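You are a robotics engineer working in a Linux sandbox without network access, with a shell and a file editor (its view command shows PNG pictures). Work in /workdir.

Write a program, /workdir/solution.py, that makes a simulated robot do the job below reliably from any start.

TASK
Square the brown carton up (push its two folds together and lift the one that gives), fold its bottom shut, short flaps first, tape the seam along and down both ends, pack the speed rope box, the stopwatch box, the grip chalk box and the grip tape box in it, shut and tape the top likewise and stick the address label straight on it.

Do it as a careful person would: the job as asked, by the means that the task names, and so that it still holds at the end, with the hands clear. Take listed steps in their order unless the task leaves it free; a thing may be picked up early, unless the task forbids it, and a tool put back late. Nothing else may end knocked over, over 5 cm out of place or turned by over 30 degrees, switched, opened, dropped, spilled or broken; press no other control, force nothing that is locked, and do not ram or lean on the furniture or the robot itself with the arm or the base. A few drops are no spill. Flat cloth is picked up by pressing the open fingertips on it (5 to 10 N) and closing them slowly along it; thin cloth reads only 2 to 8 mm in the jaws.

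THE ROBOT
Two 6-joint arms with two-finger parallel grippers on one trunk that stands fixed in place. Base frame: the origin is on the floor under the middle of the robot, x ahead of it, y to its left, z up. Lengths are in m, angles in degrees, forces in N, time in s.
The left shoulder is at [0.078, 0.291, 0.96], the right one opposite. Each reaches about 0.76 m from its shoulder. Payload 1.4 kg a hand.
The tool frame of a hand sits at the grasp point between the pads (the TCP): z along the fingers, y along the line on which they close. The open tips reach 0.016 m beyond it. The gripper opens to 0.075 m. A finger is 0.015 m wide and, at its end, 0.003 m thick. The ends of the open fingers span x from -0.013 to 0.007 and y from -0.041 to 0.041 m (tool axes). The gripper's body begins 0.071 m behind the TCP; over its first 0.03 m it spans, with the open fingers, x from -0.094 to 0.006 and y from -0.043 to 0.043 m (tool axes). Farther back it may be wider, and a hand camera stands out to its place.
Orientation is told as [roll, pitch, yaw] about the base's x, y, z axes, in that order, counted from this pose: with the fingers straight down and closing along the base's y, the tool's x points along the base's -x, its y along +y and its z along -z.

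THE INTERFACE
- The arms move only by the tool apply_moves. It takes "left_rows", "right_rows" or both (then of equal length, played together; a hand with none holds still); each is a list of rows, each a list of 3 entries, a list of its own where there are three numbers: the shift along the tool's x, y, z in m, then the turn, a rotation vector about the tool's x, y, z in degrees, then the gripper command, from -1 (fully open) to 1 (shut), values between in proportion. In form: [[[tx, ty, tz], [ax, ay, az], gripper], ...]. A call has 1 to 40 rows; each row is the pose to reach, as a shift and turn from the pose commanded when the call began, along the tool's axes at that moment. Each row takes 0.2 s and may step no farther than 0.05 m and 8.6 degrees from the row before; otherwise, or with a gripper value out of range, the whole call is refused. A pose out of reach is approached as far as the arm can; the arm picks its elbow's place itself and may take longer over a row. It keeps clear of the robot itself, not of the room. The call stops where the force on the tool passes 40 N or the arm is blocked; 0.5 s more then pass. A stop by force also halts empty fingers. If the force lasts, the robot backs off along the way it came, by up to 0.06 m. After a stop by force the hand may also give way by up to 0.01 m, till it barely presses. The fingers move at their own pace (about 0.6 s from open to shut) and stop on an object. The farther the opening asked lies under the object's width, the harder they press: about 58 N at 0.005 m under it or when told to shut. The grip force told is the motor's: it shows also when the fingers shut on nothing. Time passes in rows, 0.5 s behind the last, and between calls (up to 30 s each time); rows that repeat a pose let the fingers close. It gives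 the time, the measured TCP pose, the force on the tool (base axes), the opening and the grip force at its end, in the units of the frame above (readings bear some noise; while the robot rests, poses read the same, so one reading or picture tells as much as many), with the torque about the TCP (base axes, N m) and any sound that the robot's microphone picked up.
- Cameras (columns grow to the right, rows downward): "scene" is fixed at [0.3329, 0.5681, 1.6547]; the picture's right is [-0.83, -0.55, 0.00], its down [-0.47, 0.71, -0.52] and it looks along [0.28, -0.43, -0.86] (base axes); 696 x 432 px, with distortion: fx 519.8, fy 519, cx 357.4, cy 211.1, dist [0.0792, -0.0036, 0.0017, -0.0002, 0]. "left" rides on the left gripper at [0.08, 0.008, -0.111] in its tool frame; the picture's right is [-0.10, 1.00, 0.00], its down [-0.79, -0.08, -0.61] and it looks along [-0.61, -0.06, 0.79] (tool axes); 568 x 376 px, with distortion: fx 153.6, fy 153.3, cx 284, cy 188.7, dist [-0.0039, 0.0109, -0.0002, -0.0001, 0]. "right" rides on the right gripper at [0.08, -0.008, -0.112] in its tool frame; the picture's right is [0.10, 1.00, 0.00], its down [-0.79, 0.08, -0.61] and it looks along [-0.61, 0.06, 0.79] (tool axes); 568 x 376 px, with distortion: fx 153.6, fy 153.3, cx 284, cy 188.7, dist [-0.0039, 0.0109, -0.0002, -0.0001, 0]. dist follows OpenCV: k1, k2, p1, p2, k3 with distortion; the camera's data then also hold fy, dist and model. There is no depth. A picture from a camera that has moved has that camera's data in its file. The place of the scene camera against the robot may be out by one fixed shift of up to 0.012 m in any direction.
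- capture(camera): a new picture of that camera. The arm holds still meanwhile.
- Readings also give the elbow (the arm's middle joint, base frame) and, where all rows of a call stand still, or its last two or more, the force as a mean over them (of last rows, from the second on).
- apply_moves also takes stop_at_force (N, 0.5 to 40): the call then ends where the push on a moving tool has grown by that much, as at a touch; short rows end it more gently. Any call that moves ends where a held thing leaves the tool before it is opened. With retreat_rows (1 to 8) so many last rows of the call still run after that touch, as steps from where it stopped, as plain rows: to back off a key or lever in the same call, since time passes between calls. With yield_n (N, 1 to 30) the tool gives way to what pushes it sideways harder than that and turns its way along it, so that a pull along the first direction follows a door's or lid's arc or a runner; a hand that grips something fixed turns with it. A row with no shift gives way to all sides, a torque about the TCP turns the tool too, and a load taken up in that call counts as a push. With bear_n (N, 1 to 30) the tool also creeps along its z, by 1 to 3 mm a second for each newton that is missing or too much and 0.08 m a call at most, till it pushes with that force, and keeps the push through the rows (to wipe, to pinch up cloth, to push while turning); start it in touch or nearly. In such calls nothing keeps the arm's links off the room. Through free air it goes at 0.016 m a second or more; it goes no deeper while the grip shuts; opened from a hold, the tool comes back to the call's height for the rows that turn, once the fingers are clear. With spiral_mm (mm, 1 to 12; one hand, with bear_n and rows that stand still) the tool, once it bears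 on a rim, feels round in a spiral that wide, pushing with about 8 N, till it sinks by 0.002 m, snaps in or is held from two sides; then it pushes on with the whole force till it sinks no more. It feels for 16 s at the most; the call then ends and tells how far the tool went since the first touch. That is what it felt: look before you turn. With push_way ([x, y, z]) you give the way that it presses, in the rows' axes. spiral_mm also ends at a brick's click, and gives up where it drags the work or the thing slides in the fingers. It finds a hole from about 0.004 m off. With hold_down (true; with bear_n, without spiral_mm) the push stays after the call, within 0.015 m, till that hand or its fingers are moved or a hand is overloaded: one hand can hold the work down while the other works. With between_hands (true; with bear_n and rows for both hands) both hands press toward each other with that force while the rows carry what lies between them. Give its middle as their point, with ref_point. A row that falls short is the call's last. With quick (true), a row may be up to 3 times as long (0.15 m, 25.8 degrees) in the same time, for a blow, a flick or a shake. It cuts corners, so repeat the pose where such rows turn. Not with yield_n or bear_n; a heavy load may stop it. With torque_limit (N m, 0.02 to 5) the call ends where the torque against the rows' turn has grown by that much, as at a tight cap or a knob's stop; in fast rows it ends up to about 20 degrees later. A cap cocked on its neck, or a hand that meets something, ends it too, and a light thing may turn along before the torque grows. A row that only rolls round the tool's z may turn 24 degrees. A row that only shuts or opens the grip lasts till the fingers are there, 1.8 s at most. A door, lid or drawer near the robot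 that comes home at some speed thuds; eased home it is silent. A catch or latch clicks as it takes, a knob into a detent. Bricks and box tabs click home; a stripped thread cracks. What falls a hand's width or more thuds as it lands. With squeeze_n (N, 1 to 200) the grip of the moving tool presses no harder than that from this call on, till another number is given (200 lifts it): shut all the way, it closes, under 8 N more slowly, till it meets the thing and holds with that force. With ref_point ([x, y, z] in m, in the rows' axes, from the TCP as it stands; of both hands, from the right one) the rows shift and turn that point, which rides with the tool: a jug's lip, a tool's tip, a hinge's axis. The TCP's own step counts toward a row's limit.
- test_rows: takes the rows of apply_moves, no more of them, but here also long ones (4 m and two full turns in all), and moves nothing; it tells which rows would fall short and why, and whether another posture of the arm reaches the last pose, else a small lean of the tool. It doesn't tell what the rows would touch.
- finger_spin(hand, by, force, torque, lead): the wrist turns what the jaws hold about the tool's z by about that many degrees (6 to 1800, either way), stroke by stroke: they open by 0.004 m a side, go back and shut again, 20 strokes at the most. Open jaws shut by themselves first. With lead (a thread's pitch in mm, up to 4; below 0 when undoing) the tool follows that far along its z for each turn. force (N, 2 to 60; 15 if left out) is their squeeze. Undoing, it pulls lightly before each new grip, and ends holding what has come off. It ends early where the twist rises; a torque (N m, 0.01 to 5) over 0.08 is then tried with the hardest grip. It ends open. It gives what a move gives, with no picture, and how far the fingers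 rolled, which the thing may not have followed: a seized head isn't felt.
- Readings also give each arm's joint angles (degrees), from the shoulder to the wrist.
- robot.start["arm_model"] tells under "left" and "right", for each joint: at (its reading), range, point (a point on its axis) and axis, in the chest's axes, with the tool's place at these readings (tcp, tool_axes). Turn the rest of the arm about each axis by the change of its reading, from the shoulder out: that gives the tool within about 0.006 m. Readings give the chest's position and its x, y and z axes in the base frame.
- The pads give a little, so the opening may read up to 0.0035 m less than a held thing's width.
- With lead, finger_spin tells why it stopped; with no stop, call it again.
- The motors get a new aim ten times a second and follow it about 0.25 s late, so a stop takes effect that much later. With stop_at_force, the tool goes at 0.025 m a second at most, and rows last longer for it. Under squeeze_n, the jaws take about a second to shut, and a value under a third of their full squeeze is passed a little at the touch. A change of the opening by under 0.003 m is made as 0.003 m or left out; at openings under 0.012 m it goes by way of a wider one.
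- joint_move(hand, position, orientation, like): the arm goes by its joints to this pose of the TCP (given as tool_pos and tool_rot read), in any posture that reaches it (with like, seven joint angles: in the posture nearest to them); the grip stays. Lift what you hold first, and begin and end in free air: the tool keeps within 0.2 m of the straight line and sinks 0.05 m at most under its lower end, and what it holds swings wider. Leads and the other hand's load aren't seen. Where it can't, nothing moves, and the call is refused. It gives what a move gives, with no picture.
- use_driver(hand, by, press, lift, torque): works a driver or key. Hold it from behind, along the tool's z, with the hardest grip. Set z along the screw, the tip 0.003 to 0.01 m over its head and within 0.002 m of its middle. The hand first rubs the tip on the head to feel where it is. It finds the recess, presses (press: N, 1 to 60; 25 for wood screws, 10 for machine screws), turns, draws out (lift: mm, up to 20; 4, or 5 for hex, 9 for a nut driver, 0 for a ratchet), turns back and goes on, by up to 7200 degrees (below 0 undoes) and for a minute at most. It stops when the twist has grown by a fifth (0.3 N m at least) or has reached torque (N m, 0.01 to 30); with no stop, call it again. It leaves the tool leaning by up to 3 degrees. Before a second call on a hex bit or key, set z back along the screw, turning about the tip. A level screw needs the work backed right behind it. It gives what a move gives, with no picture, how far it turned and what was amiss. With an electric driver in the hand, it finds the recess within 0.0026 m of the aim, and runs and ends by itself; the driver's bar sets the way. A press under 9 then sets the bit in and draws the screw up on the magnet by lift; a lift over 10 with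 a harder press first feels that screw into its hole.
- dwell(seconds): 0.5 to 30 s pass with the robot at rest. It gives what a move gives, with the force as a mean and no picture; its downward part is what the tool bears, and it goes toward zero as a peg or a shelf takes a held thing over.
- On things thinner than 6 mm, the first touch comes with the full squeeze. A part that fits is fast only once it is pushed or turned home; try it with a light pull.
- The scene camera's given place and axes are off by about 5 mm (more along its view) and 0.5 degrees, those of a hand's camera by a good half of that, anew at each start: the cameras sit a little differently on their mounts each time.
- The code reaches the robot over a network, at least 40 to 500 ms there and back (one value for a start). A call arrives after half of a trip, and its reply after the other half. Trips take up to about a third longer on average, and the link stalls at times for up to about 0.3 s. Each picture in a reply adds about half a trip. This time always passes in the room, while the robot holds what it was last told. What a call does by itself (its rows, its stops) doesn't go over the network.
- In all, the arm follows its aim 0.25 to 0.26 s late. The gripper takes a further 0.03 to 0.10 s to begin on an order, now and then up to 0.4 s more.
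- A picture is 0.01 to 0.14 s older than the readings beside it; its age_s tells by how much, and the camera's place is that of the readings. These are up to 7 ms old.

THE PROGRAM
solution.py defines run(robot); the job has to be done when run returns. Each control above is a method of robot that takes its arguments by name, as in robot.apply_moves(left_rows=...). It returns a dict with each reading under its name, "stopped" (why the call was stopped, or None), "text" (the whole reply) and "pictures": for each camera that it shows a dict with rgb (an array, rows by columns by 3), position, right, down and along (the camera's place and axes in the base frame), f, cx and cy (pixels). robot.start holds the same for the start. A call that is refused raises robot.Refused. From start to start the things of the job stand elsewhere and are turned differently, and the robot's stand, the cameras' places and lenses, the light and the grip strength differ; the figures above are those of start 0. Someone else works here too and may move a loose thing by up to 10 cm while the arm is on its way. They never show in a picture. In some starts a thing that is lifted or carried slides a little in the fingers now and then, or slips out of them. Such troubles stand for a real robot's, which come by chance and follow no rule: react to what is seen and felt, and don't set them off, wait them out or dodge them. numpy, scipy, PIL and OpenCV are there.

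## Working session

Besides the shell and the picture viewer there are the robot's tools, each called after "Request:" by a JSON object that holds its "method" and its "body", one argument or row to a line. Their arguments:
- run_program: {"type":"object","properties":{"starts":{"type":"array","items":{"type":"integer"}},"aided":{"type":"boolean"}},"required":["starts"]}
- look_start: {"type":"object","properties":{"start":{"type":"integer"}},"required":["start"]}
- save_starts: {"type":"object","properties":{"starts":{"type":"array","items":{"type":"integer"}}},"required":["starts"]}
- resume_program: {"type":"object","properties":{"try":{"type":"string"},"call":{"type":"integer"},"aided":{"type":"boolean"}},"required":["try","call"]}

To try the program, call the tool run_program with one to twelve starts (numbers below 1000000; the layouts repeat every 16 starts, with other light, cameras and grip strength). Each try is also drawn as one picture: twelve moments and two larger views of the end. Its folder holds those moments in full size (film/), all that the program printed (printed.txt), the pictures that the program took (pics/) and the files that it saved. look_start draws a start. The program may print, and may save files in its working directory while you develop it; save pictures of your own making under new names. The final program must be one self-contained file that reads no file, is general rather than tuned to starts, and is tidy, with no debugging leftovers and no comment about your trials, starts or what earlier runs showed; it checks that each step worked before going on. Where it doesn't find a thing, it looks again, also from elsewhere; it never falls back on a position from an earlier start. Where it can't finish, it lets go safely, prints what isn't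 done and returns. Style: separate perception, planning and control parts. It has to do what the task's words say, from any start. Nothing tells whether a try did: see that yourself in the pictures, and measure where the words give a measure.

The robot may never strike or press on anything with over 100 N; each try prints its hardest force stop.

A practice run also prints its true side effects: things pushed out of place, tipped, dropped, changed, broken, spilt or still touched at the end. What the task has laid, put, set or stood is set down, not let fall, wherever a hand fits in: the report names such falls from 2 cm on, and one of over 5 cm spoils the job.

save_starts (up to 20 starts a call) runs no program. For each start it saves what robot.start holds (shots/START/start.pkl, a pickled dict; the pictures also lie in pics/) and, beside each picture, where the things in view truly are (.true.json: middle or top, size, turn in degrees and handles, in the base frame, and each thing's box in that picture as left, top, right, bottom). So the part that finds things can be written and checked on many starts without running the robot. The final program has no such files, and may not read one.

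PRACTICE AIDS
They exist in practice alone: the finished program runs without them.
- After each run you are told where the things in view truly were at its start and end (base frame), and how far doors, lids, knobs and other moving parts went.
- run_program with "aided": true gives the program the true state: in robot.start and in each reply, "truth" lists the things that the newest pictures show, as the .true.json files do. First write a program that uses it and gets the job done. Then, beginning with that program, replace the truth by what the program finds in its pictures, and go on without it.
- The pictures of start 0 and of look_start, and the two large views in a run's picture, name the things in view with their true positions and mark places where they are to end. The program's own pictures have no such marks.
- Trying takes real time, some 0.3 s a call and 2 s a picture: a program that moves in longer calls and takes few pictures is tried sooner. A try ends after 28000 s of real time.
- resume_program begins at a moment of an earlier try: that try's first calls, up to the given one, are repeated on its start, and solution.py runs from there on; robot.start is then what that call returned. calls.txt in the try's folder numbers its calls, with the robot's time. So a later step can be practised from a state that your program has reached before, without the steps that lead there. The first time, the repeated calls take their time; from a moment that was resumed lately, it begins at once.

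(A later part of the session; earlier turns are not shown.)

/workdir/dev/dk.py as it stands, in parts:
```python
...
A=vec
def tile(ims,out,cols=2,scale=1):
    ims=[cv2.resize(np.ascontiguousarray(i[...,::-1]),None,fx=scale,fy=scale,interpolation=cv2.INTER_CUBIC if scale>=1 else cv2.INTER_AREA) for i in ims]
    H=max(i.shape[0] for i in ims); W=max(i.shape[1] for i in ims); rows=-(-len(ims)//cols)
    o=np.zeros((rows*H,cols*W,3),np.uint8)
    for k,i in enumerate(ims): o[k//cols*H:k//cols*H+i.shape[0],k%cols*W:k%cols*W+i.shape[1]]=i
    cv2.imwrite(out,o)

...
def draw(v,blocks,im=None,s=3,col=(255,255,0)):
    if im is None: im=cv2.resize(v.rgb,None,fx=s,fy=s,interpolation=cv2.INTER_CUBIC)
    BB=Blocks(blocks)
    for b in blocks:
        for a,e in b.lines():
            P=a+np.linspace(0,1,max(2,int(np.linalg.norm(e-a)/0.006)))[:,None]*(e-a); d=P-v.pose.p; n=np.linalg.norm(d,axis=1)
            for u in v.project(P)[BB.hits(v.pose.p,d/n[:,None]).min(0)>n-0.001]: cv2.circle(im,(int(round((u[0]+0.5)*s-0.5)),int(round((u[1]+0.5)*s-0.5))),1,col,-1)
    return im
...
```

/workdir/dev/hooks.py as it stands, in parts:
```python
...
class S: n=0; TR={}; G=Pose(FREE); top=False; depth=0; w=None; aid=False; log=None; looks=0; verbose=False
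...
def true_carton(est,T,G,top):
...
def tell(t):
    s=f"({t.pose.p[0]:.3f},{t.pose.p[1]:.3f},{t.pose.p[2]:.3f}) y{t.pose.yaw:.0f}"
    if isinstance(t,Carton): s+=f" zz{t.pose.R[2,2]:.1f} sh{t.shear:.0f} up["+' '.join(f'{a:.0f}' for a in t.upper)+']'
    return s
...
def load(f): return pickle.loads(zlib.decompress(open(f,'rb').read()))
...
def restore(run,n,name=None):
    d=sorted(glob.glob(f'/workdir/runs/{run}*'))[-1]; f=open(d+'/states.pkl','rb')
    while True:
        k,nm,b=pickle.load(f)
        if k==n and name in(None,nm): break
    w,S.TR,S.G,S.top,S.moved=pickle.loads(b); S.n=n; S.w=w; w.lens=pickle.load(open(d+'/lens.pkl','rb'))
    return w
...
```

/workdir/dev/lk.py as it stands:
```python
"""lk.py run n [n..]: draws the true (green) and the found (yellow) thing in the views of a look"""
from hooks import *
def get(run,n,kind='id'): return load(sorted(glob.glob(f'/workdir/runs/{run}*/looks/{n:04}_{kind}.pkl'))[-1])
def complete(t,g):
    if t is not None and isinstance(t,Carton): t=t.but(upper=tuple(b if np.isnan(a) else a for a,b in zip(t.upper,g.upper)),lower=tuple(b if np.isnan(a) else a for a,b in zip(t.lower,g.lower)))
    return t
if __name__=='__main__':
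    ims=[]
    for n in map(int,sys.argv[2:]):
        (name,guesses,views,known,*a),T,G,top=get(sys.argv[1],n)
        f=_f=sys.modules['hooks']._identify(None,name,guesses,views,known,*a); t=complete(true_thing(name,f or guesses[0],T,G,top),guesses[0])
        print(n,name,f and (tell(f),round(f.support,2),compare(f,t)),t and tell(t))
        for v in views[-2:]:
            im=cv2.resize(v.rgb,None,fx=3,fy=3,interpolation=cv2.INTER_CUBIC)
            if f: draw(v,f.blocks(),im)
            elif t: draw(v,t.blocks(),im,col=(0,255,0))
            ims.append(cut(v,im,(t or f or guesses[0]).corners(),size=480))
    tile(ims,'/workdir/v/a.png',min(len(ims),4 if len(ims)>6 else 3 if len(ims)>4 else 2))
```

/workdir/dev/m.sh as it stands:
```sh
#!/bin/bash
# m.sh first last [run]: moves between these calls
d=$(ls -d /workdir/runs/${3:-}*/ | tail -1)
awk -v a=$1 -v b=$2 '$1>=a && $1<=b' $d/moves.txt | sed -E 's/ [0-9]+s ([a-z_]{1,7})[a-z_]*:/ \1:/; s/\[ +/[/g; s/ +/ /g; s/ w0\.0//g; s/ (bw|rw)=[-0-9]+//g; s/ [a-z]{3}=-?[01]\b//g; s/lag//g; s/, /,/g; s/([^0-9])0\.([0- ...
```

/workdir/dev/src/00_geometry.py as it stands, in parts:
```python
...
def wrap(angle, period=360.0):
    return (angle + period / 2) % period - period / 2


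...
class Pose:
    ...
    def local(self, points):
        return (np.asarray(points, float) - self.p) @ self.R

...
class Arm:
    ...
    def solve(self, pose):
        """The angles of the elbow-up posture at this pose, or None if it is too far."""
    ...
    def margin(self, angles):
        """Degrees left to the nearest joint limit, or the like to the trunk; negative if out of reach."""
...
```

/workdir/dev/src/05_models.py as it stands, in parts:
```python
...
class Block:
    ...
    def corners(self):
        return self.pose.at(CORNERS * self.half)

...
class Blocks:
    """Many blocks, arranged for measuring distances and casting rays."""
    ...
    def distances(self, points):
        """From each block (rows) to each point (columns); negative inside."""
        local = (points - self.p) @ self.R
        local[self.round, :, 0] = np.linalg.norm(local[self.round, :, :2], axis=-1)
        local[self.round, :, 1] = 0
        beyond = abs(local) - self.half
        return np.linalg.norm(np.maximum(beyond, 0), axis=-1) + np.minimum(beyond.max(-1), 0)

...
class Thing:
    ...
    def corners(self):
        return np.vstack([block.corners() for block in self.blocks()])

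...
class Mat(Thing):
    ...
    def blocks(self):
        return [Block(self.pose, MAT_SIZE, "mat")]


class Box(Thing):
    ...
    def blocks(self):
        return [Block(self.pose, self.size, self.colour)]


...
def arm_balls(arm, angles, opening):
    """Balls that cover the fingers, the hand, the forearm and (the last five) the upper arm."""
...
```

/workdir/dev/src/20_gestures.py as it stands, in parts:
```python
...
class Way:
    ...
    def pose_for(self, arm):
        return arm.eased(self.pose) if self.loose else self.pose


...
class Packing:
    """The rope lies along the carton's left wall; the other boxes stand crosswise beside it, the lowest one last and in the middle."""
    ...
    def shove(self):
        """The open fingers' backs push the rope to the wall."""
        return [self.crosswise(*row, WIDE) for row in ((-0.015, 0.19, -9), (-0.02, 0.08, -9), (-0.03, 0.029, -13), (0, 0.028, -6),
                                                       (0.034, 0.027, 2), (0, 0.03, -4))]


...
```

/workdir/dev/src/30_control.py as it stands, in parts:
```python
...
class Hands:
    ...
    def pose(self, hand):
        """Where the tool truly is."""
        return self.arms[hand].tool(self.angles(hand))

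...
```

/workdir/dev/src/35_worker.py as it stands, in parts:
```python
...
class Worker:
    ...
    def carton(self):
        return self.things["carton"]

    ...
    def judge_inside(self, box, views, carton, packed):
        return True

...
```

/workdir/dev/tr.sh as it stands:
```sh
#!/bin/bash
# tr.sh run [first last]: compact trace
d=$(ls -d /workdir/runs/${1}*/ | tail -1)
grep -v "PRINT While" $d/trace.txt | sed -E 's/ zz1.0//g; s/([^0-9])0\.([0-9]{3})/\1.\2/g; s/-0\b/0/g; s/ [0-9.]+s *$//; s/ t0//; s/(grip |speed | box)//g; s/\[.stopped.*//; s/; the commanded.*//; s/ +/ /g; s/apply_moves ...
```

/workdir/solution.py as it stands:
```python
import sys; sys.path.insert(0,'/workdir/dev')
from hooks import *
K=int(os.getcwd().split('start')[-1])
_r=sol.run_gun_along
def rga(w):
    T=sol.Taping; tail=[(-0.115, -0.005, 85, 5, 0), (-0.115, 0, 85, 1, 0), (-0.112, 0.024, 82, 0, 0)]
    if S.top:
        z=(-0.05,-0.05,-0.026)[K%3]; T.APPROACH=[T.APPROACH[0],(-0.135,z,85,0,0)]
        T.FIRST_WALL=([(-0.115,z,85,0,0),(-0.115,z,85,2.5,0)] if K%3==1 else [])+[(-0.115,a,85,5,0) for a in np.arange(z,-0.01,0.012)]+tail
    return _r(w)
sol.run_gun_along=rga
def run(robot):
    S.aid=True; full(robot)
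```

```bash
cd /workdir; export OMP_NUM_THREADS=1 OPENBLAS_NUM_THREADS=1; for a in "2 428 439" "6 426 436" "7 441 451" "4 660 672"; do set -- $a; dev/m.sh $2 $3 102_start$1 | sed 's/ t90.*//' | cut -c1-100; echo; done; cat > dev/f5.py <<'E'
from hooks import *
def packed(run,n,name=None):
    w=restore(run,n,name); c=true_carton(w.carton,S.TR,S.G,True)
    print(run,n,'est',tell(w.carton),'true',tell(c))
    for k in Box.KINDS:
        t=S.TR.get(k)
        if t and t['n']>=n-8: print('   ',k,t['n'],np.round(c.pose.local(S.G.at(t['centre']))*1e3),'yaw',round(wrap(t['yaw']+S.G.yaw-c.pose.yaw,180)),'tilt',t['tilt'])
if __name__=='__main__':
    for k,n in ((2,433),(4,576),(6,430),(7,445),(9,462)): packed(f'102_start{k}',n,'part_boxes')
    packed('101_start0',457,'part_boxes')
E
cd dev; python f5.py
```

```text
428 put_in:676 l [0 -1 -4] F[0 0 -2] w74.1 | [.418,-.278,.772] y-180
429 put_in:677 r [2 -1 -1] F[0 0 -1] w44.6 | [.418,-.278,.772] y-180
430 put_in:678 r [-1 1 1] F[0 0 1] w44.6 | [.418,-.278,.772] y-180
431 put_in:679 r [1 8 -14] F[2 2 -10] w44.6 | [.418,-.278,.772] y-180
432 put_in:681 r [2 8 1] F[0 1 1] w54.6 | [.418,-.278,.772] y-180
433 put_in:686 r [1 8 1] F[0 1 1] w54.6 | [.418,-.278,.772] y-180
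434 part_bo:704 r [16 -3 -4] F[2 -1 -2] w44.3 | [.421,-.279,.772] y-179
435 part_bo:705 r [13 -2 -4] F[2 -1 -4] w44.3 | [.422,-.279,.772] y-179
436 part_bo:705 r [13 -2 -4] F[2 -1 -4] w44.3 | [.422,-.279,.772] y-179
437 part_bo:705 r [13 -2 -4] F[2 -1 -4] w44.3 | [.422,-.279,.772] y-179
438 part_bo:706 r [13 -2 -29] F[4 1 -19] w44.3 | [.422,-.279,.772] y-179
439 part_bo:707 r [13 1 -11] F[3 0 -9] w53.9 | [.424,-.28,.772] y-179

426 put_in:676 l [-2 -3 -2] F[0 0 -1] w68.0 | [.411,-.232,.772] y-179
427 put_in:677 r [-1 1 1] F[0 0 -1] w44.3 | [.411,-.232,.772] y-179
428 put_in:679 r [0 8 -14] F[1 3 -11] w44.3 | [.411,-.232,.772] y-179
429 put_in:681 r [1 8 3] F[0 1 2] w54.0 | [.411,-.232,.772] y-179
430 put_in:686 r [0 8 3] F[0 1 2] w54.0 | [.411,-.232,.772] y-179
431 part_bo:704 r [7 -3 -1] F[1 -1 -1] w43.6 | [.416,-.235,.772] y-177
432 part_bo:705 r [4 -2 -1] F[1 -1 -2] w43.6 | [.418,-.236,.772] y-177
433 part_bo:705 r [4 -2 -1] F[1 -1 -2] w43.6 | [.418,-.237,.772] y-177
434 part_bo:705 r [3 -2 -1] F[1 -1 -1] w43.6 | [.418,-.237,.772] y-177
435 part_bo:706 r [3 -2 -26] F[3 1 -15] w43.6 | [.419,-.237,.772] y-177
436 part_bo:707 r [0 0 -11] F[1 1 -7] w53.6 | [.419,-.237,.772] y-177

441 put_in:676 l [4 -1 4] F[0 0 2] w67.6 | [.423,-.243,.772] y-179
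442 put_in:677 r [0 -1 0] F[0 0 -1] w44.5 | [.423,-.243,.772] y-179
443 put_in:679 r [0 5 -13] F[2 2 -11] w44.5 | [.424,-.241,.772] y-179
444 put_in:681 r [1 5 3] F[0 1 0] w54.6 | [.424,-.241,.772] y-179
445 put_in:686 r [1 6 3] F[0 1 -1] w54.6 | [.424,-.241,.772] y-179
446 part_bo:704 r [7 -4 -2] F[1 -1 -3] w44.3 | [.425,-.242,.772] y-178
447 part_bo:705 r [6 -3 -2] F[1 -1 -3] w44.3 | [.425,-.242,.772] y-178
448 part_bo:705 r [6 -3 -1] F[1 -1 -2] w44.3 | [.425,-.242,.772] y-178
449 part_bo:705 r [6 -3 -1] F[1 -1 -2] w44.1 | [.425,-.242,.772] y-178
450 part_bo:706 r [5 -4 -27] F[3 1 -16] w44.1 | [.425,-.242,.772] y-178
451 part_bo:707 r [2 0 -12] F[1 0 -8] w52.1 | [.426,-.242,.772] y-178

660 put_in:669 r [0 1 5] F[0 0 1] w54.2 | [.469,-.288,.772] y-179
661 put_in:670 r [-1 1 -1] F[0 0 0] w54.2 | [.469,-.288,.772] y-179
662 put_in:672 r [0 3 -1] F[0 0 -2] w54.2 | [.469,-.288,.772] y-179
664 put_in:673 l [-1 3 1] F[0 2 2] w74.9 | [.469,-.288,.772] y-179
666 put_in:676 l [2 -1 4] F[0 0 2] w74.9 | [.469,-.288,.772] y-179
667 put_in:677 r [2 -12 -18] F[2 -1 -9] w54.2 | [.469,-.288,.772] y-179
668 put_in:678 r [1 -11 -16] F[1 -1 -7] w54.2 | [.469,-.288,.772] y-179
669 put_in:678 r [0 -10 -16] F[1 -1 -7] w54.2 | [.469,-.288,.772] y-179
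670 put_in:678 r [-1 -10 -16] F[1 -1 -7] w54.2 | [.469,-.288,.772] y-179
671 put_in:679 r [-3 9 -38] F[3 2 -18] w54.6 | [.469,-.288,.772] y-179
672 put_in:681 r [-3 12 -14] F[1 1 -5] w64.4 | [.469,-.288,.772] y-179

102_start2 433 est (0.417,-0.202,0.772) y0 zz1.0 sh90 up[1 -68 -0 -67] true (0.417,-0.202,0.772) y0 zz1.0 sh90 up[1 -68 -0 -67]
    speed rope box 433 [ -5.  39. -25.] yaw -1 tilt 0
    grip chalk box 433 [ 34. -21. -25.] yaw -90 tilt 0
    grip tape box 433 [-39. -27.  -8.] yaw -90 tilt 26
    stopwatch box 433 [ 16. 350. -38.] yaw 12 tilt 0
102_start4 576 est (0.467,-0.202,0.772) y-0 zz1.0 sh91 up[0 -62 -1 -62] true (0.467,-0.202,0.772) y-0 zz1.0 sh91 up[0 -62 -1 -62]
    speed rope box 576 [-11.  38. -25.] yaw 0 tilt 0
    grip chalk box 576 [ 33. -25. -25.] yaw -89 tilt 0
    grip tape box 576 [-40. -27.  -8.] yaw -89 tilt 26
    stopwatch box 576 [ 38. 314. -38.] yaw 6 tilt 0
102_start6 430 est (0.416,-0.156,0.772) y1 zz1.0 sh90 up[1 -63 -0 -64] true (0.416,-0.156,0.772) y1 zz1.0 sh90 up[1 -63 -0 -64]
    speed rope box 430 [ -8.  39. -25.] yaw 0 tilt 0
    grip chalk box 430 [ 37. -20. -25.] yaw 90 tilt 0
    grip tape box 430 [-39. -26.  -8.] yaw 90 tilt 26
    stopwatch box 430 [-80. 360. -38.] yaw -10 tilt 0
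102_start7 445 est (0.418,-0.171,0.772) y0 zz1.0 sh90 up[0 -69 -1 -67] true (0.418,-0.169,0.772) y-0 zz1.0 sh90 up[0 -69 -1 -67]
    speed rope box 445 [ -7.  41. -25.] yaw 0 tilt 0
    grip chalk box 445 [ 35. -18. -25.] yaw -90 tilt 0
    grip tape box 445 [-38. -24.  -8.] yaw 89 tilt 26
    stopwatch box 445 [182. 312. -39.] yaw -85 tilt 0
102_start9 462 est (0.416,-0.150,0.772) y1 zz1.0 sh90 up[0 -70 -0 -67] true (0.417,-0.148,0.772) y0 zz1.0 sh90 up[0 -70 -0 -67]
    speed rope box 462 [ -5.  41. -25.] yaw 0 tilt 0
    grip chalk box 462 [ 35. -20. -25.] yaw -89 tilt 0
    grip tape box 462 [-38. -27.  -8.] yaw -90 tilt 25
    stopwatch box 462 [-107.  351.  -38.] yaw 3 tilt 0
101_start0 457 est (0.452,-0.170,0.772) y-0 zz1.0 sh90 up[0 -67 -1 -67] true (0.452,-0.170,0.772) y-0 zz1.0 sh90 up[0 -67 -1 -67]
    speed rope box 457 [-13.  51. -25.] yaw 0 tilt 0
    grip chalk box 457 [ 32. -21. -25.] yaw 90 tilt 0
    grip tape box 457 [-41. -22. -26.] yaw -88 tilt 0
    stopwatch box 457 [ -9. 381. -38.] yaw 64 tilt 0
```

```bash
cd /workdir; for r in 102_start2 102_start4 102_start6 102_start7 102_start9 101_start0 101_start1; do n=$(grep -m1 shove_rope runs/$r/trace.txt | awk '{print $1}'); dev/m.sh $((n+2)) $((n+3)) $r | sed 's/ t90.*//' | cut -c1-100 | tr '\n' ' '; grep -A1 -m1 "^$((n+3)) " runs/$r/moves.txt | tail -1 | sed 's/.*| //; s/ t90.*//'; done; cat > dev/f6.py <<'E'
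from f5 import *
for r in ('102_start2','102_start4','102_start7','101_start0','101_start1'):
    n=int([l for l in open(f'/workdir/runs/{r}/trace.txt') if 'shove_rope' in l][0].split()[0]); w=restore(r,n,'shove_rope'); c=true_carton(w.carton,S.TR,S.G,True); t=S.TR['speed rope box']
    print(r,np.round(c.pose.local(S.G.at(t['centre']))*1e3),t['tilt'],'est-true',np.round((w.carton.pose.p-c.pose.p)*1e3))
E
cd dev; python f6.py; python - <<'E'
from hooks import *
import glob
r='102_start2'; n=int([l for l in open(f'/workdir/runs/{r}/trace.txt') if 'shove_rope' in l][0].split()[0]); w=restore(r,n,'shove_rope')
P=Packing(w.carton); A=w.hands.arms['right']; B=w.carton.blocks()
for way in P.shove():
    q=A.solve(way.pose_for(A)); b=arm_balls(A,q,0.075); D=Blocks(B[:8]).distances(b[:,:3])-b[:,3]; i,j=np.unravel_index(D.argmin(),D.shape)
    print(np.round(w.carton.pose.local(way.pose.at(TIP))*1e3),round(A.margin(q)),round(way.pose_for(A).gap(way.pose)[1]),'block',i,'ball',j,round(D.min()*1e3))
E
```

```text
357 shove_r:696 r [2 -1 1] F[0 0 1] w75.0 | [.418,-.296,.772] y180 358 shove_r:697 r [1 6 0] F[0 1 1] w75.0 | [.418,-.278,.772] y180 [0.418, -0.278, 0.772] y-180
488 shove_r:696 r [1 0 1] F[0 0 1] w74.9 | [.458,-.294,.772] y-180 489 shove_r:697 r [3 7 0] F[0 1 1] w74.9 | [.458,-.277,.772] y-180 [0.457, -0.281, 0.772] y179
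371 shove_r:696 r [1 1 1] F[0 0 0] w74.9 | [.411,-.247,.772] y-179 372 shove_r:697 r [1 6 0] F[0 2 -1] w74.9 | [.41,-.229,.772] y-180 [0.411, -0.232, 0.772] y-179
386 shove_r:696 r [-1 -2 1] F[0 0 -1] w75.0 | [.424,-.26,.772] y-179 387 shove_r:697 r [1 6 1] F[0 1 0] w75.0 | [.423,-.243,.772] y-179 [0.423, -0.243, 0.772] y-179
385 shove_r:696 r [2 0 2] F[0 0 2] w74.8 | [.42,-.245,.772] y-180 386 shove_r:697 r [1 6 1] F[0 1 0] w74.8 | [.42,-.229,.772] y180 [0.42, -0.23, 0.772] y-180
380 shove_r:696 r [2 -2 0] F[0 0 0] w74.9 | [.459,-.249,.772] y-179 381 shove_r:697 r [3 4 2] F[0 1 1] w74.9 | [.458,-.241,.772] y-179 [0.458, -0.242, 0.772] y-180
369 shove_r:696 r [1 -1 1] F[0 0 1] w74.7 | [.423,-.324,.772] y-178 370 shove_r:697 r [2 2 2] F[0 0 1] w74.7 | [.423,-.313,.772] y-178 [0.423, -0.313, 0.772] y-178
102_start2 [ -6.   7. -25.] 0 est-true [-0.  0. -0.]
102_start4 [-11.   9. -25.] 0 est-true [-0.  0. -0.]
102_start7 [ -8.   9. -25.] 0 est-true [ 0.  0. -0.]
101_start0 [-13.   8. -25.] 0 est-true [-0.  0. -0.]
101_start1 [-10.   8. -25.] 0 est-true [ 0.  0. -0.]
[  0. -15. 147.] 16 0 block 4 ball 0 63
[  0. -20.  37.] 22 0 block 4 ball 5 33
[  0. -30. -14.] 21 0 block 7 ball 6 12
[ -0.   0. -15.] 21 0 block 3 ball 13 22
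[  0.  34. -16.] 19 0 block 7 ball 17 25
[ -0.   0. -13.] 22 0 block 7 ball 6 19
```

```bash
cd /workdir; dev/m.sh 672 678 102_start4 | sed 's/ t90.*//' | cut -c1-100; dev/tr.sh 102_start4 672 680 | cut -c1-150; dev/m.sh 438 441 102_start2 | sed 's/ t90.*//'; sed -n '684,690p;703,708p' dev/src/40_skills.py; grep -n "118\|stop" runs/102_start4/calls.txt | head -8 | cut -c1-250
```

```text
672 put_in:681 r [-3 12 -14] F[1 1 -5] w64.4 | [.469,-.288,.772] y-179
675 pack:723 l [0 0 0] F[0 0 0] w74.9 | [.469,-.288,.772] y-179
676 pack:723 l [0 0 0] F[0 0 0] w74.9 | [.469,-.288,.772] y-179
677 pack:723 r [0 0 0] F[0 0 0] w64.4 | [.469,-.288,.772] y-179
678 pack:723 r [0 0 0] F[0 0 0] w74.9 | [.469,-.288,.772] y-179
 !! 672 apply_moves stopped in row 2 (right hand): the force on the tool passed its limit at 118 N (the readings are from after the stop)
 674 FAILED in put_in: stopped in row 2 (right hand): the force on the tool passed its limit at 118 N (the readings are from after the stop)
 674 1493s recover
438 part_bo:706 r [13 -2 -29] F[4 1 -19] w44.3 | [.422,-.279,.772] y-179
439 part_bo:707 r [13 1 -11] F[3 0 -9] w53.9 | [.424,-.28,.772] y-179
        shove_rope(worker, packing)
    else:
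        hands.shift("right", 0.025 * Z)
        if name == Packing.ORDER[2]:
            part_boxes(worker, packing)
        hands.move("right", packing.crosswise(-0.012, 0.06), packing.crosswise(-0.012, 0.19))
    worker.look_inside(name)
    hands = worker.hands
    hands.move("right", packing.crosswise(-0.022, packing.level + 0.014, -12, SHUT), rest=3)
    hands.settle("right")
    hands.move("right", packing.crosswise(-0.022, 0.023, -12), speed=0.04, rest=2)
    hands.set_jaws("right", *np.arange(0.015, 0.076, 0.006))
    hands.move("right", Way(jaws=0.05))
61:61 118.0 s apply_moves
118:118 209.6 s apply_moves
502:502 1118.5 s apply_moves
533:533 1181.4 s apply_moves
534:534 1183.6 s apply_moves
535:535 1187.1 s apply_moves
536:536 1188.9 s apply_moves
```

```bash
cd /workdir/dev; export OMP_NUM_THREADS=1 OPENBLAS_NUM_THREADS=1
cat > f7.py <<'E'
from lk import *
ims=[]
for f in sorted(glob.glob('/workdir/runs/102_start[57]/looks/*judge_inside.pkl')):
    (box,views,c,packed),T,G,top=load(f); v=views[0]; im=cv2.resize(v.rgb,None,fx=3,fy=3,interpolation=cv2.INTER_CUBIC)
    draw(v,box.blocks(),im); ims.append(cut(v,im,np.vstack([b.corners() for b in c.blocks()[:4]]),size=340))
tile(ims,'/workdir/v/a.png',4)
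E
python f7.py
```

```text
(no output)
```

View /workdir/v/a.png

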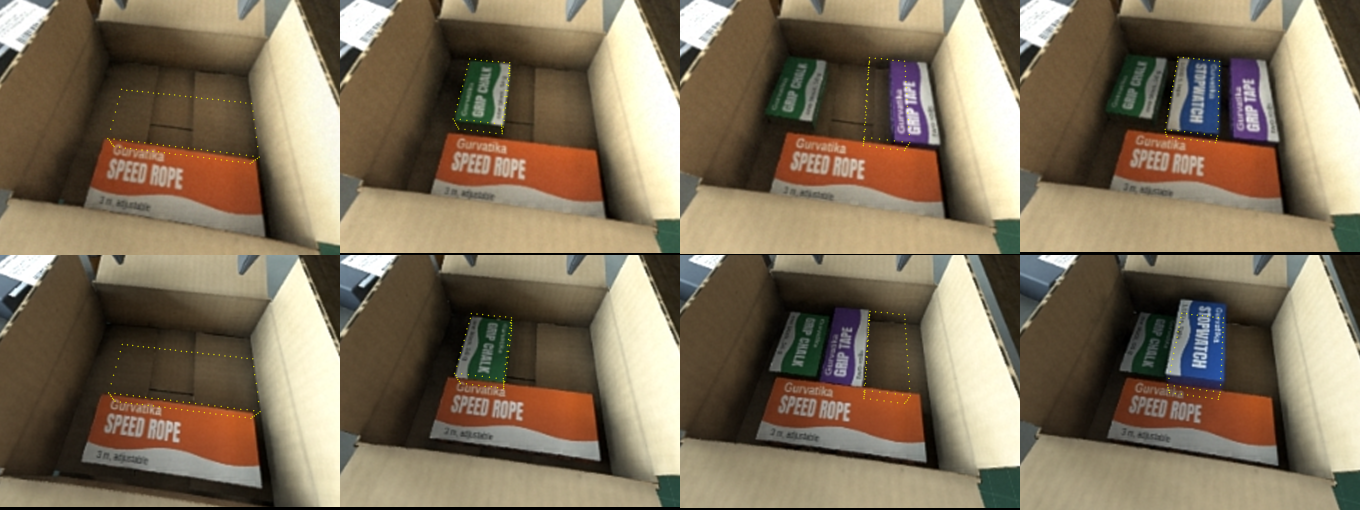

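```bash
cd /workdir; ls; wc -l dev/src/*
```

```text
dev
pics
runs
shots
solution.py
start0
v
   254 dev/src/00_geometry.py
   296 dev/src/05_models.py
   276 dev/src/08_seeing.py
   170 dev/src/10_calibration.py
    59 dev/src/12_tracking.py
   348 dev/src/20_gestures.py
   224 dev/src/25_planning.py
   216 dev/src/30_control.py
   268 dev/src/35_worker.py
   775 dev/src/40_skills.py
    21 dev/src/60_job.py
  2907 total
```

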